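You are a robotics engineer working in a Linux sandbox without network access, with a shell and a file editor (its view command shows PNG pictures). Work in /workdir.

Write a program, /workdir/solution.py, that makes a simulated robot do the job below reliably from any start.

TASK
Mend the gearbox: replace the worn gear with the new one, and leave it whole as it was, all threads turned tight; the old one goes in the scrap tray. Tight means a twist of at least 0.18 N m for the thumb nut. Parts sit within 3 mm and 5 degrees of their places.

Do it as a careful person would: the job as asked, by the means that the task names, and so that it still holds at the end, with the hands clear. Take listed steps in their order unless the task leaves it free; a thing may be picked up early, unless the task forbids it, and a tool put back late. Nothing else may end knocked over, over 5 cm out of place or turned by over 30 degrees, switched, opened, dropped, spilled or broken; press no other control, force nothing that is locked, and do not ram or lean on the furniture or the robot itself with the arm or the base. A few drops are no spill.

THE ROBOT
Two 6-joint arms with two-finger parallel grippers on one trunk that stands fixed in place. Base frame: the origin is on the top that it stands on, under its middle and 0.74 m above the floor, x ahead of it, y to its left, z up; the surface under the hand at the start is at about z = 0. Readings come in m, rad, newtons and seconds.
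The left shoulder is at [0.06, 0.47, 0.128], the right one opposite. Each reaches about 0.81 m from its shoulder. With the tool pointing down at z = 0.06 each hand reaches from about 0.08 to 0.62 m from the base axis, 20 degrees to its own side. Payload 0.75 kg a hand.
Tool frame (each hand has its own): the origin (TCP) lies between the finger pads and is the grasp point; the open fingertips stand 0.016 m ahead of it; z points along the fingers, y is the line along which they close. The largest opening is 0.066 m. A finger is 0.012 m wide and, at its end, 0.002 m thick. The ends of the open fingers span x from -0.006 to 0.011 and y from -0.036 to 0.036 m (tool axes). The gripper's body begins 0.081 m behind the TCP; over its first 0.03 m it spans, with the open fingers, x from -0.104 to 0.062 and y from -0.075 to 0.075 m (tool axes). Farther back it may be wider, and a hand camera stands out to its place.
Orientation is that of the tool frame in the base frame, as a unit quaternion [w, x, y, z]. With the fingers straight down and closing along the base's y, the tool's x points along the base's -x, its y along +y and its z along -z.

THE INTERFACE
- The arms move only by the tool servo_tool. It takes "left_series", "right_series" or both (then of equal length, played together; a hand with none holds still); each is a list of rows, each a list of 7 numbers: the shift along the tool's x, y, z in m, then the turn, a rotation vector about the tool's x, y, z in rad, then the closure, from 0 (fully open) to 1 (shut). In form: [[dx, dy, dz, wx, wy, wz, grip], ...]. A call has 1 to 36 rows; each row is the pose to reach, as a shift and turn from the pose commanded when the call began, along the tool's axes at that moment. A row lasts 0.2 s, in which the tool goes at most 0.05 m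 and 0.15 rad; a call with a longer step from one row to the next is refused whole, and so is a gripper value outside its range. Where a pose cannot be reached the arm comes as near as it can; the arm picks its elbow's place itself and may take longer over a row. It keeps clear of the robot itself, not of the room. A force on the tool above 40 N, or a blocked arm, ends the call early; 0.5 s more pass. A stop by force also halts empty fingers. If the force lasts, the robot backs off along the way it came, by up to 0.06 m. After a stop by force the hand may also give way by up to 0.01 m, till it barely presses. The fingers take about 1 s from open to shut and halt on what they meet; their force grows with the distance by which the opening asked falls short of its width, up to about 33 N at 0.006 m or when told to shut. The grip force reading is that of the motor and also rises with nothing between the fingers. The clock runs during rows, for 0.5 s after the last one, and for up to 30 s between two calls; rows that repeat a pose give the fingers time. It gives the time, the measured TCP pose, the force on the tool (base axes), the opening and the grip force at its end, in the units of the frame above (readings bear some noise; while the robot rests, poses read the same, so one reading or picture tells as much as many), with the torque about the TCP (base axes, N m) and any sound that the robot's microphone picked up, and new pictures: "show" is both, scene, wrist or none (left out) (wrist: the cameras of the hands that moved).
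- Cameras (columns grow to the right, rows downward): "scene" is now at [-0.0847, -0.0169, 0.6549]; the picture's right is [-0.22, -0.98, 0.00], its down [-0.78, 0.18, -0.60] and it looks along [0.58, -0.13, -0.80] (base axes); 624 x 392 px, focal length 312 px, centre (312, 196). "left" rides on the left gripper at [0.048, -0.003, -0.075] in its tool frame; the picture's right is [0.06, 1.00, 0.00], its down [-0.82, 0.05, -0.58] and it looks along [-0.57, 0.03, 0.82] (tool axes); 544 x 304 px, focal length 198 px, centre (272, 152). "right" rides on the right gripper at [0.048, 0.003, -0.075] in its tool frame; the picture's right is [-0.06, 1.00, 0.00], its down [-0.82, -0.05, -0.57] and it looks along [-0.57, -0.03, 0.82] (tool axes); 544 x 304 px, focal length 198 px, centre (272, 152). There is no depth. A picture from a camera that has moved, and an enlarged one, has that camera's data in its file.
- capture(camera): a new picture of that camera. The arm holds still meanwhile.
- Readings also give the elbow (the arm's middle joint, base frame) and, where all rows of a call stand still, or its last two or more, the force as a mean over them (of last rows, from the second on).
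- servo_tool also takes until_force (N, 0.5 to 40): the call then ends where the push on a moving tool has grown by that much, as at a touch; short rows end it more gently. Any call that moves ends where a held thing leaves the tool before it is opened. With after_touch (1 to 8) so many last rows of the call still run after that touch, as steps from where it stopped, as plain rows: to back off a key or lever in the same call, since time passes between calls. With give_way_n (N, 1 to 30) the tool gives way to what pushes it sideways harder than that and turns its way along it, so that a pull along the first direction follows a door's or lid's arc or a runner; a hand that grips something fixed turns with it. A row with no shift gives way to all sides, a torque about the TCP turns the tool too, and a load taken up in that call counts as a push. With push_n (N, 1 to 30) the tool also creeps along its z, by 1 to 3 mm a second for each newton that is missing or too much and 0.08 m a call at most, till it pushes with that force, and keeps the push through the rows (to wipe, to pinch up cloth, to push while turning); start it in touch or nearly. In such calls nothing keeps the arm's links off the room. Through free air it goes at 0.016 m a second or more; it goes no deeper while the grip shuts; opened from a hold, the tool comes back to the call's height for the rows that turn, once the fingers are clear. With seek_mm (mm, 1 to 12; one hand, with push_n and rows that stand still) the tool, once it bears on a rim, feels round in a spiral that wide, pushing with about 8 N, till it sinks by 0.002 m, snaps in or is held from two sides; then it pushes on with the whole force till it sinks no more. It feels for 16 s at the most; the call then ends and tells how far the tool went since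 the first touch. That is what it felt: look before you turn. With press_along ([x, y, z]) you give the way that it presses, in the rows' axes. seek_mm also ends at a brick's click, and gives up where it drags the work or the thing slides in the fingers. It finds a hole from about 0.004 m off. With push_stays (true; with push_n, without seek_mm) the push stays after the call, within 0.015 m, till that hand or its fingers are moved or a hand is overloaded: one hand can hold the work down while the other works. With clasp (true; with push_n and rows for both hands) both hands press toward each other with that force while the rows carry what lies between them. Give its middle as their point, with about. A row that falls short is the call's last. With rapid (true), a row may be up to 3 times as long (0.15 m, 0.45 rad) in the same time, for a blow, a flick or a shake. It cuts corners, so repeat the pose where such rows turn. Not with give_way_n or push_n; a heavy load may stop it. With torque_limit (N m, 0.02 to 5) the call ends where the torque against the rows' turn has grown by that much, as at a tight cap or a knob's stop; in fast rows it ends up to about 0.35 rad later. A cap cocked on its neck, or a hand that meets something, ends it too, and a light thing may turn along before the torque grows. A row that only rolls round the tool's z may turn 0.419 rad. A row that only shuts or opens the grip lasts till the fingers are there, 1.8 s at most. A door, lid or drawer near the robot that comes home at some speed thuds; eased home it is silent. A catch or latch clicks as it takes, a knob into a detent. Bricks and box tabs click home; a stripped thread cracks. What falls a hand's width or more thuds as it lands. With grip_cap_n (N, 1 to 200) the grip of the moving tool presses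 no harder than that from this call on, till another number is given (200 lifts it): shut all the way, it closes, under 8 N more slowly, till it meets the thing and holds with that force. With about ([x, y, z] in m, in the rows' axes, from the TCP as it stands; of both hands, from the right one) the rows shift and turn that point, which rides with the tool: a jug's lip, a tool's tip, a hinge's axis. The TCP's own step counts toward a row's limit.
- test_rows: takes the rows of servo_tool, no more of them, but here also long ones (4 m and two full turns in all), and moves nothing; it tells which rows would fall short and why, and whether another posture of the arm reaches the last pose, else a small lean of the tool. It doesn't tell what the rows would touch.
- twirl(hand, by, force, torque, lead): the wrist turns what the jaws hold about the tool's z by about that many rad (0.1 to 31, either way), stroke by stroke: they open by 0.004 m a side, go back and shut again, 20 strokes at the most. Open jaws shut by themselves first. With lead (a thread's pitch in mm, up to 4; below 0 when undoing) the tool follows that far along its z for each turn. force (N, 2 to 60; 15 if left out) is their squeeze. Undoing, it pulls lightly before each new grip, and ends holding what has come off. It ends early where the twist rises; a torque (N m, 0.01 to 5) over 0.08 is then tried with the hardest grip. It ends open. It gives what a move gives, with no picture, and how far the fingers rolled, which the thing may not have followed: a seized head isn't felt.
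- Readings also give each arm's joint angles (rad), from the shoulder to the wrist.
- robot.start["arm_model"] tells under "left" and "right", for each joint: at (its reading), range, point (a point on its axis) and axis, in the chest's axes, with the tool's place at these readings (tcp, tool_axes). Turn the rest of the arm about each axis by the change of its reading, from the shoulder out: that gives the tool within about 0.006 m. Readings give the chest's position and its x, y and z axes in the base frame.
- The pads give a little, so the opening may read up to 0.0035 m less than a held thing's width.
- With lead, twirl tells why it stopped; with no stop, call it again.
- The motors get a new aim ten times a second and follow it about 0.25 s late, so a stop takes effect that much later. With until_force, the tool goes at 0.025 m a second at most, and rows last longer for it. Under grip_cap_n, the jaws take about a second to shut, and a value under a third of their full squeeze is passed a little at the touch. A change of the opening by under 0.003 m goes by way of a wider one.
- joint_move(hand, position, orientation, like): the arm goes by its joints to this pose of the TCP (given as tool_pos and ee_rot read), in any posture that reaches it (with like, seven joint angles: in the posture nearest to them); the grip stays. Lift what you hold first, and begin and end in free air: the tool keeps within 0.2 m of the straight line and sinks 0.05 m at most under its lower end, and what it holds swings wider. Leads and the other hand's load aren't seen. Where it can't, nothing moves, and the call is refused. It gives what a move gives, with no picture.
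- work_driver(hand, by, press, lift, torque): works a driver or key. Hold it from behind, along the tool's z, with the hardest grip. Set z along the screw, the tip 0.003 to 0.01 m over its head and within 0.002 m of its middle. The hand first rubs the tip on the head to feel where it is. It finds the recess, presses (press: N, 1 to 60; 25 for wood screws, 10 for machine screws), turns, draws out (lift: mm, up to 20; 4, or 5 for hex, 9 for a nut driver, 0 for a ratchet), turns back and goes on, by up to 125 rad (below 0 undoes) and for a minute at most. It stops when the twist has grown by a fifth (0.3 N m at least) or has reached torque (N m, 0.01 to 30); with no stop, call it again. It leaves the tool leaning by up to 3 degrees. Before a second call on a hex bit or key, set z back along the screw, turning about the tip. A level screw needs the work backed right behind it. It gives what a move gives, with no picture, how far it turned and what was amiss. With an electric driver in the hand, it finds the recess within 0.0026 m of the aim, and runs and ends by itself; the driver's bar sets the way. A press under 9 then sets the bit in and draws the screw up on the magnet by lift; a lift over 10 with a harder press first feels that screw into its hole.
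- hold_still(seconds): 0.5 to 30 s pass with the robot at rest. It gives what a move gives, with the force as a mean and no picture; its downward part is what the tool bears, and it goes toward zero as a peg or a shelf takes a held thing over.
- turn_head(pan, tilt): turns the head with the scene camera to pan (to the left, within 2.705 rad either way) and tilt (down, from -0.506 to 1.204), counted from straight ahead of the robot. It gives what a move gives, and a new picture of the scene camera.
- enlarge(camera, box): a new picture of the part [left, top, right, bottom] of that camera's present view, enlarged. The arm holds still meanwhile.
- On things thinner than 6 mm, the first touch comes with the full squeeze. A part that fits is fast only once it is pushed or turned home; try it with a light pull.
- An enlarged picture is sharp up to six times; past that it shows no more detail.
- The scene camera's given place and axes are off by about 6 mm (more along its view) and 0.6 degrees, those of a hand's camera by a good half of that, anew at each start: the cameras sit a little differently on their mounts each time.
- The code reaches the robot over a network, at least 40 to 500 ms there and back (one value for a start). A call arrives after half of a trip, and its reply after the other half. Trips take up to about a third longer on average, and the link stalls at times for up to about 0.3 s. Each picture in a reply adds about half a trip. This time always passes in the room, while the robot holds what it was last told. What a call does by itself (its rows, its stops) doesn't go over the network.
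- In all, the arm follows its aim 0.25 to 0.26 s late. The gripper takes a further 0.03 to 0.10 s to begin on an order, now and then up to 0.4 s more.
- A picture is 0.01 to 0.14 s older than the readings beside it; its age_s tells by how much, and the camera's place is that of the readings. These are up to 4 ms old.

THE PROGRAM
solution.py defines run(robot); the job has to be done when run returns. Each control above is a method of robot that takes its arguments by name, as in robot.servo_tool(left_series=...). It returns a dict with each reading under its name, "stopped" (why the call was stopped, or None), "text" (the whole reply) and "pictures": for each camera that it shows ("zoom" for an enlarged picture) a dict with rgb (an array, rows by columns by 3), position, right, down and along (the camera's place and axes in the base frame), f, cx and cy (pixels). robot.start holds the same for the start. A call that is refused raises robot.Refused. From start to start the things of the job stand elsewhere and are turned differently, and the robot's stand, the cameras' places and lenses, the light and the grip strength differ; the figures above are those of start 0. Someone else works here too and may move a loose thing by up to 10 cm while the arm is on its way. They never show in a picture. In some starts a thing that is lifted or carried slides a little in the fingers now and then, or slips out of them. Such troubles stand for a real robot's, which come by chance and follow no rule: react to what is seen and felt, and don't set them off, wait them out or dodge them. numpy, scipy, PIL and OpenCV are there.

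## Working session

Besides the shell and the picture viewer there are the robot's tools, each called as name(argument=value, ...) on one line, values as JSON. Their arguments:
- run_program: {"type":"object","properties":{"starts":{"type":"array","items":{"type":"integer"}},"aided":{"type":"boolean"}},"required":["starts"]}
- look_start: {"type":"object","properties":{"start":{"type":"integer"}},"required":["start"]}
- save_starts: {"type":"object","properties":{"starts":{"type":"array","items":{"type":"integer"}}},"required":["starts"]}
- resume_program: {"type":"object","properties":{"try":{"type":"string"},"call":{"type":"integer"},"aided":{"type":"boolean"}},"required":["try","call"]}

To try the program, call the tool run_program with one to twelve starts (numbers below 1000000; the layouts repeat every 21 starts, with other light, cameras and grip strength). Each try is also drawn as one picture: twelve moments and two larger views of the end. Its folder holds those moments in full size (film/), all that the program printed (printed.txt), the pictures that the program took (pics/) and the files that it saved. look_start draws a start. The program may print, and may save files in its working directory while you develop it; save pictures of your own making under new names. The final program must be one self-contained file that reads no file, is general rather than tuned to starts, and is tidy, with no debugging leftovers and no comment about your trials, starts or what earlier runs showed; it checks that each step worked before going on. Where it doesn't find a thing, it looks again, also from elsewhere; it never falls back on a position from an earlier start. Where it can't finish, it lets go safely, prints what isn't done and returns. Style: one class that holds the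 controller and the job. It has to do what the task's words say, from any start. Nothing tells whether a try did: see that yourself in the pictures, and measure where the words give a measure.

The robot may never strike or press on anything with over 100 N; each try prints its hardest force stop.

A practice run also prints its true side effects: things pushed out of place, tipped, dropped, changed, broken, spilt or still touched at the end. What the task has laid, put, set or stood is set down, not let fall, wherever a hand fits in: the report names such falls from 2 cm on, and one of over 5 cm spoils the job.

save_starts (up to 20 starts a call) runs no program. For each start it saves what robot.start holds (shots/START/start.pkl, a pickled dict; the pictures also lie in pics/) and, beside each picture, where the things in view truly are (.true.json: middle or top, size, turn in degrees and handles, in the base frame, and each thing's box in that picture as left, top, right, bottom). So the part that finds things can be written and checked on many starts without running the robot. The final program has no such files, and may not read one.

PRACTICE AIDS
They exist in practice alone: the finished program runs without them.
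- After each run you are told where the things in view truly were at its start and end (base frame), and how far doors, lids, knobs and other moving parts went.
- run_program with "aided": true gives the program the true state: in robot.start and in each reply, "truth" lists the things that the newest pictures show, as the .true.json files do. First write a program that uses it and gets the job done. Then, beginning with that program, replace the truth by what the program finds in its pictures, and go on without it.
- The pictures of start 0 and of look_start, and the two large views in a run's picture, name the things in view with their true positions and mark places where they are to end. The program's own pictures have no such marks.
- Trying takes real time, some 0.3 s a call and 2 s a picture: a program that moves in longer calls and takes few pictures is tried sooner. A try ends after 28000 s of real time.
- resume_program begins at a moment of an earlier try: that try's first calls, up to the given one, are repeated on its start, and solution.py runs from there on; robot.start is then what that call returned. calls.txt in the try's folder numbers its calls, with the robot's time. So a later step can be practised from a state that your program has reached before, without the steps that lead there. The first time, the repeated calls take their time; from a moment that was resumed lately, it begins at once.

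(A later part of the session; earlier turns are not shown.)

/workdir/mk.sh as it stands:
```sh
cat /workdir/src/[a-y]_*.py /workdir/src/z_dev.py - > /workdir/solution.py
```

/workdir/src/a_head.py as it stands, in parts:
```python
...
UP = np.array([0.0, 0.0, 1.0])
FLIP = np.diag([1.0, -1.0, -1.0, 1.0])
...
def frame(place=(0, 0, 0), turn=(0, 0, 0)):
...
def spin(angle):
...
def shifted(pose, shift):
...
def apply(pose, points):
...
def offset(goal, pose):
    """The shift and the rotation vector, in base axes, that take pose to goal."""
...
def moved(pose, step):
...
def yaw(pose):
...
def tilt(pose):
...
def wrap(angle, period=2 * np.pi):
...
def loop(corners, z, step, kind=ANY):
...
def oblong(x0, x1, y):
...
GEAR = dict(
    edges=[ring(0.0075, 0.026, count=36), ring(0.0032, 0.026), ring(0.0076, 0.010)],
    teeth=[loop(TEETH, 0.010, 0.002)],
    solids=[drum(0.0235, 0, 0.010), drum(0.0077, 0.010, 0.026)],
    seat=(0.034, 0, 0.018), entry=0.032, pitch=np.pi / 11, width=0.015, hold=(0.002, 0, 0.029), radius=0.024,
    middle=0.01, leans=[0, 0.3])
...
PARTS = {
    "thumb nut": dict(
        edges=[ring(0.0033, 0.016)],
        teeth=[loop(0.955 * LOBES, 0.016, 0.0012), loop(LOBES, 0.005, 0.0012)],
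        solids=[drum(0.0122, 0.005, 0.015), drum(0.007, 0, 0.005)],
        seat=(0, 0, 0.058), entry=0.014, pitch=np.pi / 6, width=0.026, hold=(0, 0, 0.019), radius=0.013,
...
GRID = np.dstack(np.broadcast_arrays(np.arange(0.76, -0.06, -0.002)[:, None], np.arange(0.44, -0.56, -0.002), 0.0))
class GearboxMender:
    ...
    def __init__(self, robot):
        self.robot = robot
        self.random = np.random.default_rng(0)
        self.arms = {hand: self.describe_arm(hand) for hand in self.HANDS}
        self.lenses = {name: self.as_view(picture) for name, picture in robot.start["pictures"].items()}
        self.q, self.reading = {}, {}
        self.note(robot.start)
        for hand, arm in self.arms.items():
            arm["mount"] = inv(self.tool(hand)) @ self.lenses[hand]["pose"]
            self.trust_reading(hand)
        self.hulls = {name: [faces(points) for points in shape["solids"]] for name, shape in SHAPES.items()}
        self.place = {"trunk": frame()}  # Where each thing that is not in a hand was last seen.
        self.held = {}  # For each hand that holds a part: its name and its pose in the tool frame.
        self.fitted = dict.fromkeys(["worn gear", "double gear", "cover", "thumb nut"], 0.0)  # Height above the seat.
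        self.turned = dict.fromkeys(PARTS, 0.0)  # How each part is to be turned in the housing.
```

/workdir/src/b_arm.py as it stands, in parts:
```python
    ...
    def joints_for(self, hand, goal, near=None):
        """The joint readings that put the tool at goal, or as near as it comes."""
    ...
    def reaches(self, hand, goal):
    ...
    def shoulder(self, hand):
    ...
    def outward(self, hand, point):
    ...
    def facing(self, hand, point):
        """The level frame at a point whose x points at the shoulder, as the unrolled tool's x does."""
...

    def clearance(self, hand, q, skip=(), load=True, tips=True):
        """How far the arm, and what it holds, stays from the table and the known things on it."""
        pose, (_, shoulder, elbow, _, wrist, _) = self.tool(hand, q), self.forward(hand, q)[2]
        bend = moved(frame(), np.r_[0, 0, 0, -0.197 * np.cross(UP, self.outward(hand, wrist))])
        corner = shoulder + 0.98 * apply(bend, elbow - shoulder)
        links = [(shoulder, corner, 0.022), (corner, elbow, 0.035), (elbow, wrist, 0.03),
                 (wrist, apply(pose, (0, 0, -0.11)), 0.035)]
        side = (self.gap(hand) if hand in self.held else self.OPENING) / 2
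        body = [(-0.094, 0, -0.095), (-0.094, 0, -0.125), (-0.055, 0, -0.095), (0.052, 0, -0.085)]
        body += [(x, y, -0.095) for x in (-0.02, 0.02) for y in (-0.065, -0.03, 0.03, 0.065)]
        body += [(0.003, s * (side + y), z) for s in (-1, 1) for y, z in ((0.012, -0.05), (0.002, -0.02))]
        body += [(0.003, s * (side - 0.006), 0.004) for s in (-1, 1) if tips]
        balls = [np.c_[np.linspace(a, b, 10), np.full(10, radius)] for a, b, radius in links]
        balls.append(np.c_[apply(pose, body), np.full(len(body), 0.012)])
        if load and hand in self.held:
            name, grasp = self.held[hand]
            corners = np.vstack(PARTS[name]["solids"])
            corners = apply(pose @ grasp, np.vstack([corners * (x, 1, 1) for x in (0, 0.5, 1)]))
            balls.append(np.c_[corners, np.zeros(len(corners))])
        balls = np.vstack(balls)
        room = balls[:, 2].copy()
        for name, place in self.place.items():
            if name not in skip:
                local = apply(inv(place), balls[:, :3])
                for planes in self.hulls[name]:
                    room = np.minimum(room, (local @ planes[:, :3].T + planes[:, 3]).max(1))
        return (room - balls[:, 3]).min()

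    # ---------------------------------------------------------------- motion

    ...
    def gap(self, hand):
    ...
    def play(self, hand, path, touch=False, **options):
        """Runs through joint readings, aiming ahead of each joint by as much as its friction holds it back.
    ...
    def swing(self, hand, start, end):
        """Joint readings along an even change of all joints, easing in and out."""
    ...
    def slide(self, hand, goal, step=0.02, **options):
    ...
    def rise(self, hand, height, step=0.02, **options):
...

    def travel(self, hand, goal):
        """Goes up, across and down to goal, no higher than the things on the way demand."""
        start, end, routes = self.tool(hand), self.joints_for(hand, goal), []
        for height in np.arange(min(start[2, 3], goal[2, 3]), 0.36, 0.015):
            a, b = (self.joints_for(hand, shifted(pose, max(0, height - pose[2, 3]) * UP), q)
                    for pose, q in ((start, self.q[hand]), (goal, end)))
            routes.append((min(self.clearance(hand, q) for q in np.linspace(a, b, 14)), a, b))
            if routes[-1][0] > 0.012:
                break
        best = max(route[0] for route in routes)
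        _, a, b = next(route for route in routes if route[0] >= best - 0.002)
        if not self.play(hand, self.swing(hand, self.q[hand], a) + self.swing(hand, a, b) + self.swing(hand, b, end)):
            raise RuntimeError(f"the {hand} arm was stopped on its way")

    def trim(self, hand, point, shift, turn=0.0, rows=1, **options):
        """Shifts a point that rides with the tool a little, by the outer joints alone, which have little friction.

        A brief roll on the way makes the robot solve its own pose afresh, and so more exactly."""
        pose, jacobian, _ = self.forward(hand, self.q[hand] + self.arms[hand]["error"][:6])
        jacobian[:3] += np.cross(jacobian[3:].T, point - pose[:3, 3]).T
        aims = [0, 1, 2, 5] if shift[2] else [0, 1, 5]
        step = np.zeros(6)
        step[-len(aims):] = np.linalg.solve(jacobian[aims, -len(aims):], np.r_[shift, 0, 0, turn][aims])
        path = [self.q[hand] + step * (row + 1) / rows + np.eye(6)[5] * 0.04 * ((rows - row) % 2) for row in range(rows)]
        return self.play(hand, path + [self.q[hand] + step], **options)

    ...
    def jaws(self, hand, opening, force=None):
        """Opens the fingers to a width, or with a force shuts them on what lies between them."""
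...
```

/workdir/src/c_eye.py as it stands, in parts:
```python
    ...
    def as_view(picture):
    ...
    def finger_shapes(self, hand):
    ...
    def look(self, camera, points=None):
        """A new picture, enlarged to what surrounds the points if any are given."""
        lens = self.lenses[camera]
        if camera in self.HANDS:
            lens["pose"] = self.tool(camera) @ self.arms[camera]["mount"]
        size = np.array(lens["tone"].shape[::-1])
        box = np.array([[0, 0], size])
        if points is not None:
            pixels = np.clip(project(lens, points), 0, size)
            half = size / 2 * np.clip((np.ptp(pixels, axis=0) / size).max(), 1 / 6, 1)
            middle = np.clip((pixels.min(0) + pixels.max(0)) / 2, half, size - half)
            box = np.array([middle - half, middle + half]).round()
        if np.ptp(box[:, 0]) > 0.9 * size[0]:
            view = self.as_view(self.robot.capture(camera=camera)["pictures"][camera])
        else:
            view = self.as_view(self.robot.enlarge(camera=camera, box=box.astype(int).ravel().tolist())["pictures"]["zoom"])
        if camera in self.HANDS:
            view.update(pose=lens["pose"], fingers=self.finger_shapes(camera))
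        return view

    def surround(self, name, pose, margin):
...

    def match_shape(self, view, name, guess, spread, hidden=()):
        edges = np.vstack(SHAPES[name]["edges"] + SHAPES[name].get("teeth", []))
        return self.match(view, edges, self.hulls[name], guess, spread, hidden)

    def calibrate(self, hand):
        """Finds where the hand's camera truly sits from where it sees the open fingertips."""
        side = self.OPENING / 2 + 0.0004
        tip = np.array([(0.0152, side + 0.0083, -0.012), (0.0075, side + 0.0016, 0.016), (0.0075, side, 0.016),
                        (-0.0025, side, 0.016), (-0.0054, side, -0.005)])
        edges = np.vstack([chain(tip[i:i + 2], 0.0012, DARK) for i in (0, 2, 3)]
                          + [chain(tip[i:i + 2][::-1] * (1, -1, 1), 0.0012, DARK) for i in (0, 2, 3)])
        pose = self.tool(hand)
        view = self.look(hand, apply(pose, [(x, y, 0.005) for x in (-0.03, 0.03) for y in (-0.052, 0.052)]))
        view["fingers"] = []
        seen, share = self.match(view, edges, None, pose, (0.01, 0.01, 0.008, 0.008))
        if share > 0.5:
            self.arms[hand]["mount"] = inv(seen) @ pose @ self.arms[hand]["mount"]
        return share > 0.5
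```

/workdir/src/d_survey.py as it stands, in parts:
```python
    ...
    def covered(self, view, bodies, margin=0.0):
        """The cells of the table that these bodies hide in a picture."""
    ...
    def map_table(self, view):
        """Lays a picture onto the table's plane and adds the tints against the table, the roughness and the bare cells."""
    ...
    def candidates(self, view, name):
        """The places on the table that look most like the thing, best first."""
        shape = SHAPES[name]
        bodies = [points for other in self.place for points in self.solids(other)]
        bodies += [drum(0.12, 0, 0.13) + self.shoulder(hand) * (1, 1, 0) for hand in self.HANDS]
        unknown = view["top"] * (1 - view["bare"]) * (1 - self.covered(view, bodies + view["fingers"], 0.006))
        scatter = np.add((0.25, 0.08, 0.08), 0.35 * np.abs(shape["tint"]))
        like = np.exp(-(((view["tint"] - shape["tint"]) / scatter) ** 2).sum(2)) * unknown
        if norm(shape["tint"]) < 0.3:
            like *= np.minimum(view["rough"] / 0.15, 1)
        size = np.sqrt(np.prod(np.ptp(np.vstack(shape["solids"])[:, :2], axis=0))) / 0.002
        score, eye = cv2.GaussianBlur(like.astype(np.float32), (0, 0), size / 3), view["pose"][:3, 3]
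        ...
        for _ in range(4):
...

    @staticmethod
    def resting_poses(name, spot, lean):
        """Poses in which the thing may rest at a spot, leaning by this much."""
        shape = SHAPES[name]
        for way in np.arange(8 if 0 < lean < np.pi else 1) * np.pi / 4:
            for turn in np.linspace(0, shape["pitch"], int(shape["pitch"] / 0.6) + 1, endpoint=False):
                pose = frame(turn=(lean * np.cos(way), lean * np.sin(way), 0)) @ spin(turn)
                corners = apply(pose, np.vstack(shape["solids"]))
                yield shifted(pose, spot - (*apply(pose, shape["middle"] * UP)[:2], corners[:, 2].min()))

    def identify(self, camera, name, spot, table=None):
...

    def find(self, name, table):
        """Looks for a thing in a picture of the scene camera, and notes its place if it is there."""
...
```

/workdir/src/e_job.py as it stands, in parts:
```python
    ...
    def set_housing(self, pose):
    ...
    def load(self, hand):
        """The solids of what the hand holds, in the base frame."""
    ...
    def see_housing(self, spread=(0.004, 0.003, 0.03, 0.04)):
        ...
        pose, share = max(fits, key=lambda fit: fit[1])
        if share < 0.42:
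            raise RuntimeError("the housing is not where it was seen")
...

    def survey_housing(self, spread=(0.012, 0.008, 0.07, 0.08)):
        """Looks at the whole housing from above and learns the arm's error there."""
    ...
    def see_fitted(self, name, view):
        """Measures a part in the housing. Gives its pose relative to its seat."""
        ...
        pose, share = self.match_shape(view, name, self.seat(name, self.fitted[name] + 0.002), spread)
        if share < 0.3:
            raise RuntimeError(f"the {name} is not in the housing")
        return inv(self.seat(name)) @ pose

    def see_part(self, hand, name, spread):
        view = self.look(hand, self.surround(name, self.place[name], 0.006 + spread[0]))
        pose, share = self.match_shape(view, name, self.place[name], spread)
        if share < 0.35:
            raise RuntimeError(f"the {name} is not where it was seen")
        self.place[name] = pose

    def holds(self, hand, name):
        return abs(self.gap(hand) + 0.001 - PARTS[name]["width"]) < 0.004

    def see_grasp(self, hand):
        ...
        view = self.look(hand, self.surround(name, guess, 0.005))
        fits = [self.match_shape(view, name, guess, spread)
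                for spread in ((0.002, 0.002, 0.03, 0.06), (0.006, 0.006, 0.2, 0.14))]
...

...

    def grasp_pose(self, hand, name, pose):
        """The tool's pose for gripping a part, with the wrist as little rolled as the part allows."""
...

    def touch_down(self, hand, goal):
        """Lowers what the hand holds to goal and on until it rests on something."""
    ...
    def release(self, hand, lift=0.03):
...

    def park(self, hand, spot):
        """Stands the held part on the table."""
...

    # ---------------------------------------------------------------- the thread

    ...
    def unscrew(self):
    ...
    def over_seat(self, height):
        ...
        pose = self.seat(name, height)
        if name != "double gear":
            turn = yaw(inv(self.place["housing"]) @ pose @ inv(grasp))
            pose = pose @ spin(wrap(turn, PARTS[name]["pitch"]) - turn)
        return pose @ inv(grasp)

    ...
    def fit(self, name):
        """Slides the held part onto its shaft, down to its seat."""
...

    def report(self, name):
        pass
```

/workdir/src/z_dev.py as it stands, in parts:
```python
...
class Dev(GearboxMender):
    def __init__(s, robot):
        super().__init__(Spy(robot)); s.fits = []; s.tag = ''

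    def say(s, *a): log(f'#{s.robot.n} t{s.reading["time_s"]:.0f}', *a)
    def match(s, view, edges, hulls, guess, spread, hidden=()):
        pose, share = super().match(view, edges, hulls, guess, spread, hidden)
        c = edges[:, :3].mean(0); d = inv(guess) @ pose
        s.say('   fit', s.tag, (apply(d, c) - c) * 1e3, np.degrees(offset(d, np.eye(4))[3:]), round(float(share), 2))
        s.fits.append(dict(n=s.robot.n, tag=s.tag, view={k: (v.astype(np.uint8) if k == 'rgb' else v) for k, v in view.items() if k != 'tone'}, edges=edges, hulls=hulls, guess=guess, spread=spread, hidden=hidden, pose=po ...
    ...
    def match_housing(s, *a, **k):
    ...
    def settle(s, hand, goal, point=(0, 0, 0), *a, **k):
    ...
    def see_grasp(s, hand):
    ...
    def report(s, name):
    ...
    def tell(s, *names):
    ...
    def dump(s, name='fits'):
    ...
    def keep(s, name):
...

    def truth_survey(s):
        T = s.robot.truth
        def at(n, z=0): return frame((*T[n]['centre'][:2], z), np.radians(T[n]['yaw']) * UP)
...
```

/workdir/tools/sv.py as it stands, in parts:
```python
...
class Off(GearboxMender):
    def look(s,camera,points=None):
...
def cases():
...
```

View /tmp/m.png

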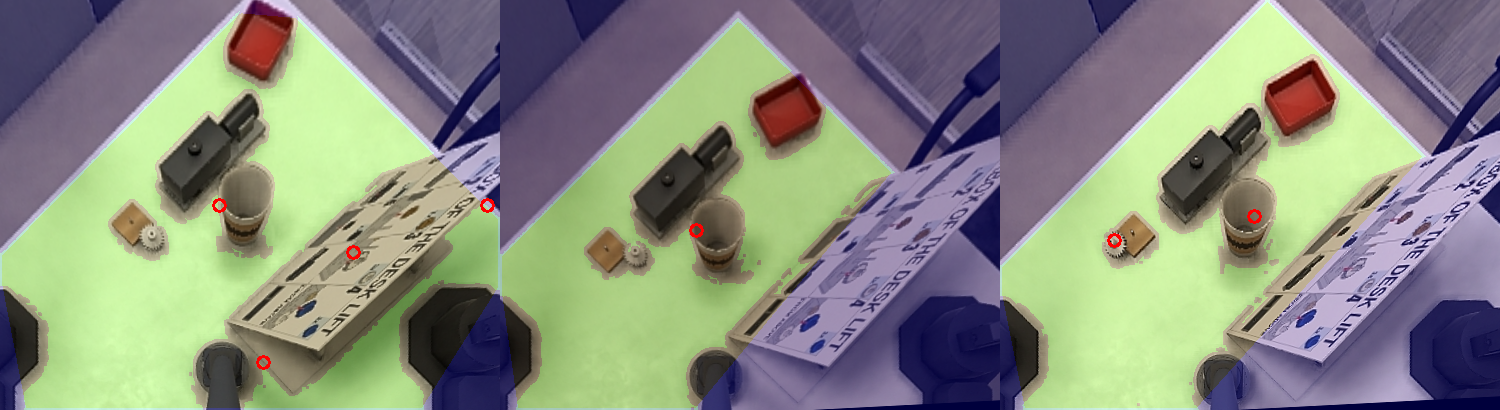

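```bash
cd /workdir && python3 - <<'E'
p='/workdir/src/d_survey.py'; s=open(p).read()
s=s.replace('''        unknown = view["top"] * (1 - view["bare"]) * (1 - self.covered(view, bodies + view["fingers"], 0.006))
''','''        unknown = (1 - view["bare"]) * (1 - self.covered(view, bodies + view["fingers"], 0.006))
        if shape["middle"] < 0.1:
            unknown *= view["top"]
''')
a=s.index('    def find(')
s=s[:a]+'''    def find(self, name, table, camera="scene"):
        """Looks for a thing in a map of the table, and notes its place if it is there."""
        best = (None, 0.0)
        self.place.pop(name, None)
        for spot in self.candidates(table, name):
            best = max(best, self.identify(camera, name, spot, table), key=lambda fit: fit[1])
            if best[1] > 0.55:
                break
        if best[1] > 0.4:
            self.place[name] = best[0]
        return name in self.place

    def see_table(self, pan=0.05):
        """Maps the table with the scene camera."""
        if pan == self.pan:
            return self.map_table(self.look("scene"))
        self.pan, view = pan, self.as_view(self.robot.turn_head(pan=pan, tilt=0.95)["pictures"]["scene"])
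        self.lenses["scene"] = dict(view, pose=shifted(view["pose"], self.scene_shift))
        return self.map_table(self.lenses["scene"])

    def locate(self, name):
        """Searches the table for a thing: with the scene camera, turned this way and that, then with the left hand."""
        for hand in self.HANDS:
            self.retire(hand)
        if any(self.find(name, self.see_table(pan)) for pan in (0.05, -0.35, 0.4)):
            return
        for bearing, reach in ((-0.8, 0.4), (-1.25, 0.36), (-0.7, 0.46), (-1.0, 0.22)):
            spot = self.shoulder("left") * (1, 1, 0) + (reach * np.cos(bearing), reach * np.sin(bearing), 0.22)
            self.travel("left", self.facing("left", spot) @ FLIP)
            if self.find(name, self.map_table(self.look("left")), "left"):
                return
        raise RuntimeError(f"the {name} was not found")

    def survey(self):
        """Finds the things on the table, and the arms' cameras on their mounts."""
        for hand in self.HANDS:
            self.retire(hand)
            self.jaws(hand, self.OPENING)
            self.calibrate(hand)
        table = self.see_table()
        for name in ("leaflet", "gearbox", "tray", "block", "cup", "new gear"):
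            self.find(name, table)
        for name in ("leaflet", "cup"):
            if name not in self.place:
                self.find(name, self.see_table(-0.35))
        for name in ("gearbox", "tray"):
            if name not in self.place:
                self.locate(name)
        pose = self.place.pop("gearbox")
        self.set_housing(frame((*pose[:2, 3], 0), yaw(pose) * UP))
        self.survey_housing((0.035, 0.01, 0.08, 0.08))
        shift = (self.place["housing"] - pose)[:3, 3] * (1, 1, 0)
        self.scene_shift += shift
        self.lenses["scene"]["pose"] = shifted(self.lenses["scene"]["pose"], shift)
        for name in self.place.keys() - self.fitted.keys() - {"housing", "trunk"}:
            self.place[name] = shifted(self.place[name], shift)
        if "new gear" not in self.place:
            self.locate("new gear")
'''
open(p,'w').write(s)

p='/workdir/src/c_eye.py'; s=open(p).read()
s=s.replace('''        if camera in self.HANDS:
            view.update(pose=lens["pose"], fingers=self.finger_shapes(camera))
        return view
''','''        return dict(view, pose=lens["pose"], fingers=self.finger_shapes(camera) if camera in self.HANDS else [])
''')
s=s.replace('''    def match_shape(self, view''','''    @staticmethod
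    def best(match, spreads, good):
        """The best of the matches within ever wider spreads, up to the first one that is good."""
        best = match(spreads[0])
        for spread in spreads[1:]:
            if best[1] < good:
                best = max(best, match(spread), key=lambda fit: fit[1] + 0.03 * (fit is best))
        return best

    def match_shape(self, view''')
s=s.replace('''        seen, share = self.match(view, edges, None, pose, (0.01, 0.01, 0.008, 0.008))
        if share > 0.5:
            self.arms[hand]["mount"] = inv(seen) @ pose @ self.arms[hand]["mount"]
        return share > 0.5''','''        seen, share = self.best(lambda spread: self.match(view, edges, None, pose, spread),
                                [(reach, reach, 0.008, 0.008) for reach in (0.008, 0.011, 0.014)], 0.8)
        if share > 0.4:
            self.arms[hand]["mount"] = inv(seen) @ pose @ self.arms[hand]["mount"]''')
open(p,'w').write(s)

p='/workdir/src/b_arm.py'; s=open(p).read()
a=s.index('    def travel('); b=s.index('    def trim(')
s=s[:a]+'''    def lifted(self, hand, q, height):
        """The joint readings with the tool raised to a height, and leaned as far as its reach demands."""
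        pose = self.tool(hand, q)
        if height <= pose[2, 3]:
            return q
        for lean in np.arange(0, 1.3, 0.1):
            goal = self.leaned(hand, shifted(pose, (height - pose[2, 3]) * UP), lean)
            if self.reaches(hand, goal):
                break
        return self.joints_for(hand, goal, q)

    def route(self, hand, start, end):
        """The lowest way up, across and down that is clear of the things. Gives the room on it and its corners."""
        ends, routes = np.array([self.tool(hand, q)[:3, 3] for q in (start, end)]), []
        for height in np.arange(ends[:, 2].min(), 0.42, 0.015):
            a, b = self.lifted(hand, start, height), self.lifted(hand, end, height)
            way = [q for q in (*np.linspace(start, a, 5), *np.linspace(a, b, 16), *np.linspace(b, end, 5))
                   if norm((self.tool(hand, q)[:3, 3] - ends) * (4, 4, 1), axis=1).min() > 0.03]
            routes.append((min([self.clearance(hand, q) for q in way], default=1.0), [start, a, b, end]))
            if routes[-1][0] > 0.018:
                break
        most = max(room for room, _ in routes)
        return next(route for route in routes if route[0] >= most - 0.002)

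    def travel(self, hand, goal):
        room, corners = self.route(hand, self.q[hand], self.joints_for(hand, goal))
        if room < -0.008:
            raise RuntimeError(f"the {hand} arm has no free way")
        if not self.play(hand, [q for a, b in zip(corners, corners[1:]) for q in self.swing(hand, a, b)]):
            raise RuntimeError(f"the {hand} arm was stopped on its way")

    def home(self, hand):
        place = self.shoulder(hand) * (1, 0.87, 0) + (0.33, 0, 0.24 if hand == "left" else 0.34)
        return self.facing(hand, place) @ FLIP

    def retire(self, hand):
        """Takes an arm out of the way of the other one and of the scene camera."""
        if norm(offset(self.home(hand), self.tool(hand))[:3]) < 0.04:
            return
        if len(self.place) == 1:
            raised = self.lifted(hand, self.q[hand], self.home(hand)[2, 3])
            self.play(hand, self.swing(hand, self.q[hand], raised))
        self.travel(hand, self.home(hand))

'''+s[b:]
s=s.replace("def clearance(self, hand, q, skip=(), load=True, tips=True):","def clearance(self, hand, q, skip=(), tips=True):")
s=s.replace("        if load and hand in self.held:","        if tips and hand in self.held:")
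s=s.replace('''        """How far the arm, and what it holds, stays from the table and the known things on it."""''','''        """How far the arm stays from the table and the known things on it; with tips, also the fingertips and their load."""''')
s=s.replace("side = (self.gap(hand) if hand in self.held else self.OPENING) / 2","side = max(self.gap(hand), 0.03) / 2")
s=s.replace('''        balls = np.vstack(balls)
        room = balls[:, 2].copy()
''','''        balls = np.vstack(balls)
        room = balls[:, 2] + 0.02
''')
open(p,'w').write(s)

p='/workdir/src/a_head.py'; s=open(p).read()
s=s.replace('''        self.turned = ''','''        self.pan, self.scene_shift = None, np.zeros(3)
        self.turned = ''')
open(p,'w').write(s)

p='/workdir/src/e_job.py'; s=open(p).read()
a=s.index('        fits = []\n        for widen'); b=s.index('        if share < 0.42:')
s=s[:a]+'''        pose, share = self.best(lambda spread: self.match_housing(view, spread, self.load("left")),
                                [np.multiply(spread, (wide, 1 + wide / 4, 1, 1)) for wide in (1, 1.1, 2.5)], 0.62)
'''+s[b:]
a=s.index('    def see_part('); b=s.index('    def holds(')
s=s[:a]+'''    def see_part(self, hand, name, spread):
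        view = self.look(hand, self.surround(name, self.place[name], 0.006 + spread[0]))
        pose, share = self.best(lambda spread: self.match_shape(view, name, self.place[name], spread),
                                [np.multiply(spread, wide) for wide in (1, 1.1, 1.6)], 0.65)
        if share < 0.42:
            del self.place[name]
            raise RuntimeError(f"the {name} is not where it was seen")
        self.place[name] = pose

'''+s[b:]
a=s.index('        fits = [self.match_shape(view, name, guess, spread)'); b=s.index('        if share < 0.3:\n            raise RuntimeError(f"the {name} does not sit')
s=s[:a]+'''        pose, share = self.best(lambda spread: self.match_shape(view, name, guess, spread),
                                [(0.003, 0.005, 0.04, 0.14), (0.005, 0.007, 0.12, 0.14), (0.01, 0.01, 0.35, 0.14)], 0.74)
'''+s[b:]
s=s.replace('if share < 0.3:\n            raise RuntimeError(f"the {name} does not sit','if share < 0.4:\n            raise RuntimeError(f"the {name} does not sit')
a=s.index('    def grasp_pose('); b=s.index('    def touch_down(')
s=s[:a]+'''    def grasp_pose(self, hand, name, pose, roll=0.0):
        """The tool's pose for gripping a part: along its axis if that is in reach, else leaned."""
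        part = PARTS[name]
        toward = self.place["housing"] if name in self.fitted else self.facing(hand, pose[:3, 3])
        turn = yaw(inv(pose) @ toward) + roll
        if name in ("cover", "thumb nut"):
            turn -= wrap(turn, part["pitch"])
        tool = pose @ spin(turn) @ frame(np.multiply(part["hold"], (-1, 0, 1))) @ FLIP
        for angle in np.arange(0, 0.8, 0.05):
            leaned = self.leaned(hand, tool, angle)
            if self.reaches(hand, shifted(leaned, 0.03 * UP + 0.003 * self.outward(hand, tool[:3, 3]))):
                return leaned
        raise RuntimeError(f"the {name} is out of reach")

    def roomiest_roll(self, hand, name):
        def room(roll):
            goal = self.grasp_pose(hand, name, self.place[name], roll)
            return min(0.015, self.clearance(hand, self.joints_for(hand, goal), [name])) - 0.002 * abs(roll)

        return 0.0 if name in self.fitted or name == "cover" else max(np.arange(-1.5, 1.6, 0.5), key=room)

    def pick(self, hand, name):
        """Grips a part that lies on the table or sits in the housing, and lifts it free."""
        part, fitted = PARTS[name], name in self.fitted
        self.jaws(hand, part["width"] + 0.024)
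        if fitted:
            pose = self.see_fitted(name, self.survey_housing())
            self.turned[name] += 0 if name == "cover" else yaw(pose)
            self.set_housing(self.place["housing"])
        else:
            above = self.grasp_pose(hand, name, self.place[name], self.roomiest_roll(hand, name))
            self.travel(hand, above @ frame((0.035 if name == "cover" else 0.01, 0, -0.05)))
            self.see_part(hand, name, (0.018, 0.01, 0.1, 0.14))
        roll = self.roomiest_roll(hand, name)
        self.travel(hand, self.grasp_pose(hand, name, self.place[name], roll) @ frame((0, 0, -0.02)))
        for spread in ((0.004, 0.003, 0.03, 0.06), (0.002, 0.002, 0.02, 0.04)):
            if fitted:
                self.see_housing(spread)
            else:
                self.see_part(hand, name, spread)
            self.settle(hand, self.grasp_pose(hand, name, self.place[name], roll))
        self.jaws(hand, 0, force=20)
        if not self.holds(hand, name):
            raise RuntimeError(f"the fingers missed the {name}")
        grasp = inv(self.tool(hand)) @ self.place.pop(name)
        self.held[hand] = name, shifted(grasp, (0, -apply(grasp, part["hold"][2] * UP)[1], 0))
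        clear = 0.072 - part["seat"][2] if name == "cover" else part["entry"]
        self.rise(hand, clear + 0.012 - self.fitted.pop(name) if fitted else 0.03, 0.008)
        self.see_grasp(hand)

'''+s[b:]
a=s.index('    def park('); b=s.index('    # ---------------------------------------------------------------- the thread')
s=s[:a]+'''    def standing(self, hand, spot):
        """The tool's pose that stands the held part upright on the table."""
        grasp = self.held[hand][1]
        return self.facing(hand, spot) @ spin(-yaw(inv(grasp))) @ inv(grasp)

    def free_spots(self, name):
        """The spots in the left hand's reach at which the table is bare for a part, nearest to the housing first."""
        room = cv2.distanceTransform(self.see_table()["bare"].astype(np.uint8), cv2.DIST_L2, 5) * 0.002
        spots = GRID[::7, ::7][room[::7, ::7] > 0.036]
        reach = norm((spots - self.shoulder("left"))[:, :2], axis=1)
        spots = spots[(reach > 0.24) & (reach < 0.56)]
        for spot in sorted(spots, key=lambda spot: norm(spot - self.place["housing"][:3, 3])):
            corners = apply(self.facing("left", spot), np.vstack(PARTS[name]["solids"]))
            cells = np.clip((GRID[0, 0] - corners)[:, :2] / 0.002, 0, np.array(room.shape) - 1).astype(int)
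            if room[cells[:, 0], cells[:, 1]].min() > 0.012:
                yield spot

    def right_hand_room(self, spot):
        """How well the right hand gets at a gear that stands at a spot."""
        try:
            goal = self.grasp_pose("right", "worn gear", frame(spot))
        except RuntimeError:
            return -1.0
        room = min(self.clearance("right", self.joints_for("right", goal @ frame(back)), ["worn gear"], False)
                   for back in ((0, 0, 0), (0.01, 0, -0.05)))
        return min(room, 0.035) - 0.02 * tilt(goal @ FLIP)

    def park(self, relay=False):
        """Stands the part in the left hand on the table; for a relay, where the right hand can take it."""
        name, options = self.held["left"][0], []
        for spot in self.free_spots(name):
            goal = self.standing("left", spot)
            if self.reaches("left", shifted(goal, 0.05 * UP)):
                room = min(self.clearance("left", self.joints_for("left", goal)), 0.019)
                if relay:
                    room = min(room + 0.015, self.right_hand_room(spot))
                elif self.relay is not None:
                    room = min(room, norm(spot - self.relay) - PARTS[name]["radius"] - 0.045)
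                options.append((room, spot))
                if not relay and room > 0.018:
                    break
        room, spot = max(options, key=lambda option: option[0], default=(-1.0, None))
        if room < -0.003:
            raise RuntimeError(f"there is no room on the table for the {name}")
        self.travel("left", shifted(self.standing("left", spot), 0.015 * UP))
        self.see_grasp("left")
        self.touch_down("left", self.standing("left", spot))
        self.release("left")
        self.place[name] = frame((*self.place[name][:2, 3], 0), yaw(self.place[name]) * UP)

    def tray_pose(self, hand):
        """The tool's pose that lays the held gear into the tray with most room round the arm, and that room."""
        tray, grasp, options = self.place["tray"][:3, 3], self.held[hand][1], [(-1.0, None)]
        corners = apply(grasp, np.vstack(GEAR["solids"]))
        for lean in np.arange(0, 1.0, 0.08):
            for back in (0, 0.012):
                pose = self.leaned(hand, self.facing(hand, tray) @ FLIP, lean)
                middle = tray - back * self.outward(hand, tray) - apply(pose @ grasp, 0.005 * UP)
                pose = shifted(pose, (*middle[:2], 0.004 - apply(pose, corners)[:, 2].min()))
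                if self.reaches(hand, shifted(pose, 0.04 * UP)) and tilt(pose @ grasp) < 0.75:
                    room = min(self.clearance(hand, self.joints_for(hand, shifted(pose, height * UP)), ["tray"], False)
                               for height in (0, 0.04))
                    options.append((min(room, 0.03) - 0.01 * tilt(pose @ grasp) - 0.2 * back, pose))
        return max(options, key=lambda option: option[0])

    def lay_in_tray(self, hand):
        for spread in ((0.025, 0.012, 0.1, 0.1), None):
            room, goal = self.tray_pose(hand)
            if room < -0.012:
                raise RuntimeError("the tray is out of reach")
            self.travel(hand, shifted(goal, 0.04 * UP))
            self.see_grasp(hand)
            if spread:
                self.see_tray(hand, spread)
        self.touch_down(hand, goal)
        self.release(hand, 0.04)

    def see_tray(self, hand, spread):
        view = self.look(hand)
        pose, share = self.best(lambda spread: self.match_shape(view, "tray", self.place["tray"], spread, self.load(hand)),
                                [np.multiply(spread, wide) for wide in (0.6, 1, 1.4)], 0.6)
        if share > 0.45:
            self.place["tray"] = frame((*pose[:2, 3], 0), yaw(pose) * UP)

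    # ---------------------------------------------------------------- moving the housing

    def in_reach(self, housing):
        return self.reaches("left", shifted(housing @ frame(0.132 * UP) @ FLIP, 0.003 * self.outward("left", housing[:3, 3])))

    def working_place(self):
        """The nearest free place of the housing at which the left hand can work on it from straight above."""
        housing, options = self.place["housing"], []
        outline = loop(oblong(-0.155, 0.072, 0.036), 0.01, 0.008)[:, :3]
        others = [name for name in self.place if name not in ("housing", *self.fitted)]
        for way in np.arange(0, 2 * np.pi, 0.15):
            for length in np.arange(0.012, 0.08, 0.004):
                pose = shifted(housing, length * np.array([np.cos(way), np.sin(way), 0]))
                if (pose - housing)[:3, 3] @ self.outward("left", pose[:3, 3]) < 0 and self.in_reach(
                        shifted(pose, 0.006 * self.outward("left", pose[:3, 3]))):
                    options.append((min(self.distances(apply(pose, outline), others).min(), 0.018) - 0.2 * length, pose))
                    break
        if not options:
            raise RuntimeError("the gearbox is out of reach")
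        return max(options, key=lambda option: option[0])[1]

    def move_housing(self, goal):
        """Grips the closed gearbox by the near end of its cover and slides it over the table."""
        grip = frame((0.045, 0, 0.056)) @ FLIP
        self.jaws("left", self.OPENING)
        self.survey_housing()
        self.travel("left", shifted(self.place["housing"] @ grip, 0.03 * UP))
        for _ in range(2):
            self.see_housing()
            self.settle("left", self.place["housing"] @ grip)
        self.jaws("left", 0, force=20)
        if not self.holds("left", "cover"):
            raise RuntimeError("the fingers missed the gearbox")
        grip = inv(self.place["housing"]) @ self.tool("left")
        for _ in range(2):
            miss = offset(goal @ grip, self.tool("left")) * (1, 1, 0, 0, 0, 1)
            self.slide("left", moved(self.tool("left"), miss), 0.006, touch=True)
        self.set_housing(self.tool("left") @ inv(grip))
        self.jaws("left", self.OPENING)
        self.rise("left", 0.035, 0.012)
        self.survey_housing()

'''+s[b:]
s=s.replace('''    def report(self, name):
        pass

''','''    def report(self, name):
        pass

''')
s=s.replace('''        if name != "double gear":
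            turn = yaw(inv(self.place["housing"]) @ pose @ inv(grasp))
            pose = pose''','''        turn = yaw(inv(self.place["housing"]) @ pose @ inv(grasp))
        if name != "double gear" or abs(turn) > 0.6:
            pose = pose''')
open(p,'w').write(s)

p='/workdir/src/b_arm.py'; s=open(p).read()
a=s.index('        room = balls[:, 2] + 0.02'); b=s.index('    # ---------------------------------------------------------------- motion')
s=s[:a]+'''        room = np.minimum(self.distances(balls[:, :3], self.place.keys() - set(skip)), balls[:, 2] + 0.02)
        return (room - balls[:, 3]).min()

    def distances(self, points, names):
        room = np.ones(len(points))
        for name in names:
            local = apply(inv(self.place[name]), points)
            for planes in self.hulls[name]:
                room = np.minimum(room, (local @ planes[:, :3].T + planes[:, 3]).max(1))
        return room

'''+s[b:]
open(p,'w').write(s)
p='/workdir/src/a_head.py'; s=open(p).read()
s=s.replace('''        self.turned = ''','''        self.relay = None  # The spot that is kept free for handing the worn gear over.
        self.turned = ''')
open(p,'w').write(s)

p='/workdir/src/z_dev.py'; s=open(p).read()
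a=s.index('    def truth_survey(')
s=s[:a]+'''    def route(s, hand, a, b):
        r = super().route(hand, a, b); s.say('   route', hand, round(r[0] * 1e3), 'top', round(max(s.tool(hand, q)[2, 3] for q in r[1]) * 1e3), 'to', s.tool(hand, b)[:3, 3] * 1e3); return r

    def identify(s, camera, name, spot, table=None):
        s.quiet = True; r = super().identify(camera, name, spot, table); s.quiet = False
        s.say('   identify', camera, name, spot[:2] * 1e3, r[0][:3, 3] * 1e3, round(np.degrees(yaw(r[0]))), 'tilt', round(np.degrees(tilt(r[0]))), round(float(r[1]), 2)); return r

    def tray_pose(s, hand):
        r = super().tray_pose(hand); s.say('   tray_pose', hand, round(r[0] * 1e3), r[1] is not None and round(np.degrees(tilt(r[1] @ FLIP)))); return r
'''
s=s.replace("        c = edges[:, :3].mean(0); d = inv(guess) @ pose\n","        if s.__dict__.get('quiet'): return pose, share\n        c = edges[:, :3].mean(0); d = inv(guess) @ pose\n")
open(p,'w').write(s)
E
sh mk.sh <<'E'
def run(robot):
    s = Dev(robot)
    try:
        s.survey(); first = s.place['housing']; s.say('shift', s.scene_shift * 1e3)
        if not s.in_reach(first):
            g = s.working_place(); s.say('PULL', (g - first)[:3, 3] * 1e3); s.move_housing(g); s.say('pulled', (s.place['housing'] - first)[:3, 3] * 1e3, s.in_reach(s.place['housing']))
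        s.unscrew(); s.tell('thumb nut', 'gear cover'); s.keep('unscrewed')
        s.relay = max(s.free_spots('worn gear'), key=s.right_hand_room); s.say('relay', s.relay * 1e3, s.right_hand_room(s.relay))
        for name in ('thumb nut', 'cover', 'double gear', 'worn gear'):
            s.say('PICK', name); s.pick('left', name); s.tell('drive housing')
            s.park(name == 'worn gear'); s.say('parked', s.place[name][:3, 3] * 1e3); s.keep(name.split()[0])
        s.say(s.arms['left']['error'] * 1e3, s.turned)
        s.turned['new gear'] = s.turned['worn gear']
        for name in ('new gear', 'double gear', 'cover', 'thumb nut'):
            s.say('FIT', name); s.pick('left', name); s.keep('has' + name.split()[0]); s.fit(name); s.keep('low' + name.split()[0])
            if name == 'thumb nut': break
            s.release('left'); s.fitted[name] = 0
            d = s.see_fitted(name, s.see_housing()); s.say('seen', d[:3, 3] * 1e3, np.degrees(offset(d, np.eye(4))[3:])); s.tell('gear', 'blue double gear', 'gear cover', 'thumb nut'); s.keep('in' + name.split()[0])
        s.roll(-2.9, .3, .002); s.release('left', 0); s.fitted['thumb nut'] = .005; s.tell('thumb nut'); s.keep('started')
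        s.rise('left', .03); s.retire('left'); s.pick('right', 'worn gear'); s.lay_in_tray('right'); s.retire('right')
    except RuntimeError as e:
        s.say('FAIL', e); print('FAIL', e)
    finally:
        s.dump()
E
python3 - <<'E'
exec(open('/workdir/tools/sv.py').read())
for n,m,D in cases():
    if n=='23': continue
    T=D['truth']; at=lambda k:frame((*T[k]['centre'][:2],0),np.radians(T[k]['yaw'])*UP)
    m.q=dict(D['q']); m.place.update(tray=at('scrap tray'),cup=at('paper cup'),leaflet=at('leaflet'),block=shifted(at('thumb nut'),(-.103,.125,0))); m.place['new gear']=at('gear'); m.set_housing(at('thumb nut')); m.pan=.05
    t0=time.time(); line=n
    if not m.in_reach(m.place['housing']): g=m.working_place(); line+=f" pull {((g-m.place['housing'])[:2,3]*1e3).round()}"; m.set_housing(g)
    sp=list(m.free_spots('worn gear')); r=max(sp,key=m.right_hand_room); g=m.grasp_pose('right','worn gear',frame(r))
    line+=f" spots {len(sp)} cover {len(list(m.free_spots('cover')))} relay {r[:2]} room {m.right_hand_room(r)*1e3:.0f} lean {np.degrees(tilt(g@FLIP)):.0f}"
    home=m.joints_for('right',m.home('right')); q=m.joints_for('right',g@frame((.01,0,-.05))); line+=f" route {m.route('right',home,q)[0]*1e3:.0f}"
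    m.held['right']=('worn gear',inv(g)@frame(r)); room,p=m.tray_pose('right'); line+=f" tray {room*1e3:.0f} lean {np.degrees(tilt(p@FLIP)):.0f}"
    qt=m.joints_for('right',shifted(p,.04*UP)); R=m.route('right',m.joints_for('right',shifted(g,.03*UP)),qt); line+=f" route {R[0]*1e3:.0f} top {m.tool('right',R[1][1])[2,3]:.2f}"; del m.held['right']
    line+=f" back {m.route('right',qt,home)[0]*1e3:.0f}"
    m.held['left']=('worn gear',FLIP@frame((.002,0,-.029))); line+=f" left tray {m.tray_pose('left')[0]*1e3:.0f} {time.time()-t0:.0f}s"
    print(line)
E
```

```text
Still running in the background as job /tmp/bash_jobs.1000/ee0904207cc4 (pid 3763).
```

```bash
cat /tmp/bash_jobs.1000/ee0904207cc4/stdout | tail -60; cat /tmp/bash_jobs.1000/ee0904207cc4/stderr | tail; cd /workdir; wc -l src/*; cat mk.sh
```

```text
22 pull [-12.  30.] spots 407 cover 292 relay [ 0.074 -0.078] room 15 lean 0 route 18 tray 8 lean 32 route 14 top 0.18 back 13 left tray -1000 61s
27 pull [-38.  11.] spots 360 cover 220 relay [ 0.116 -0.05 ] room 12 lean 0 route 18 tray 9 lean 0 route 6 top 0.18 back 4 left tray -1000 52s
39 spots 255 cover 138 relay [ 0.116 -0.05 ] room 8 lean 0 route 16 tray 4 lean 9 route 5 top 0.15 back 4 left tray 8 37s
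26 spots 377 cover 216 relay [0.242 0.048] room -0 lean 0 route 1 tray -9 lean 41 route -1 top 0.12 back 3 left tray -1000 72s
30 pull [-12.  30.] spots 370 cover 244 relay [0.186 0.034] room 7 lean 0 route 8 tray 8 lean 5 route 7 top 0.12 back 7 left tray -1000 69s
34 spots 337 cover 204 relay [ 0.102 -0.064] room 12 lean 0 route 17 tray 6 lean 9 route 6 top 0.15 back 2 left tray -1000 57s
35 spots 234 cover 106 relay [ 0.102 -0.078] room 15 lean 0 route 25 tray -1 lean 32 route 5 top 0.24 back 0 left tray -1000 58s
36 spots 269 cover 159 relay [ 0.158 -0.022] room -0 lean 0 route 16 tray 7 lean 14 route 4 top 0.15 back 3 left tray -1000 61s
38 spots 331 cover 184 relay [ 0.172 -0.022] room 3 lean 0 route 13 tray 0 lean 9 route -2 top 0.15 back -4 left tray -1000 75s
60 spots 275 cover 160 relay [ 0.102 -0.05 ] room 13 lean 0 route 17 tray 5 lean 9 route 5 top 0.15 back 5 left tray 8 61s
  204 src/a_head.py
  260 src/b_arm.py
  183 src/c_eye.py
  147 src/d_survey.py
  379 src/e_job.py
   91 src/z_dev.py
 1264 total
cat /workdir/src/[a-y]_*.py /workdir/src/z_dev.py - > /workdir/solution.py
```

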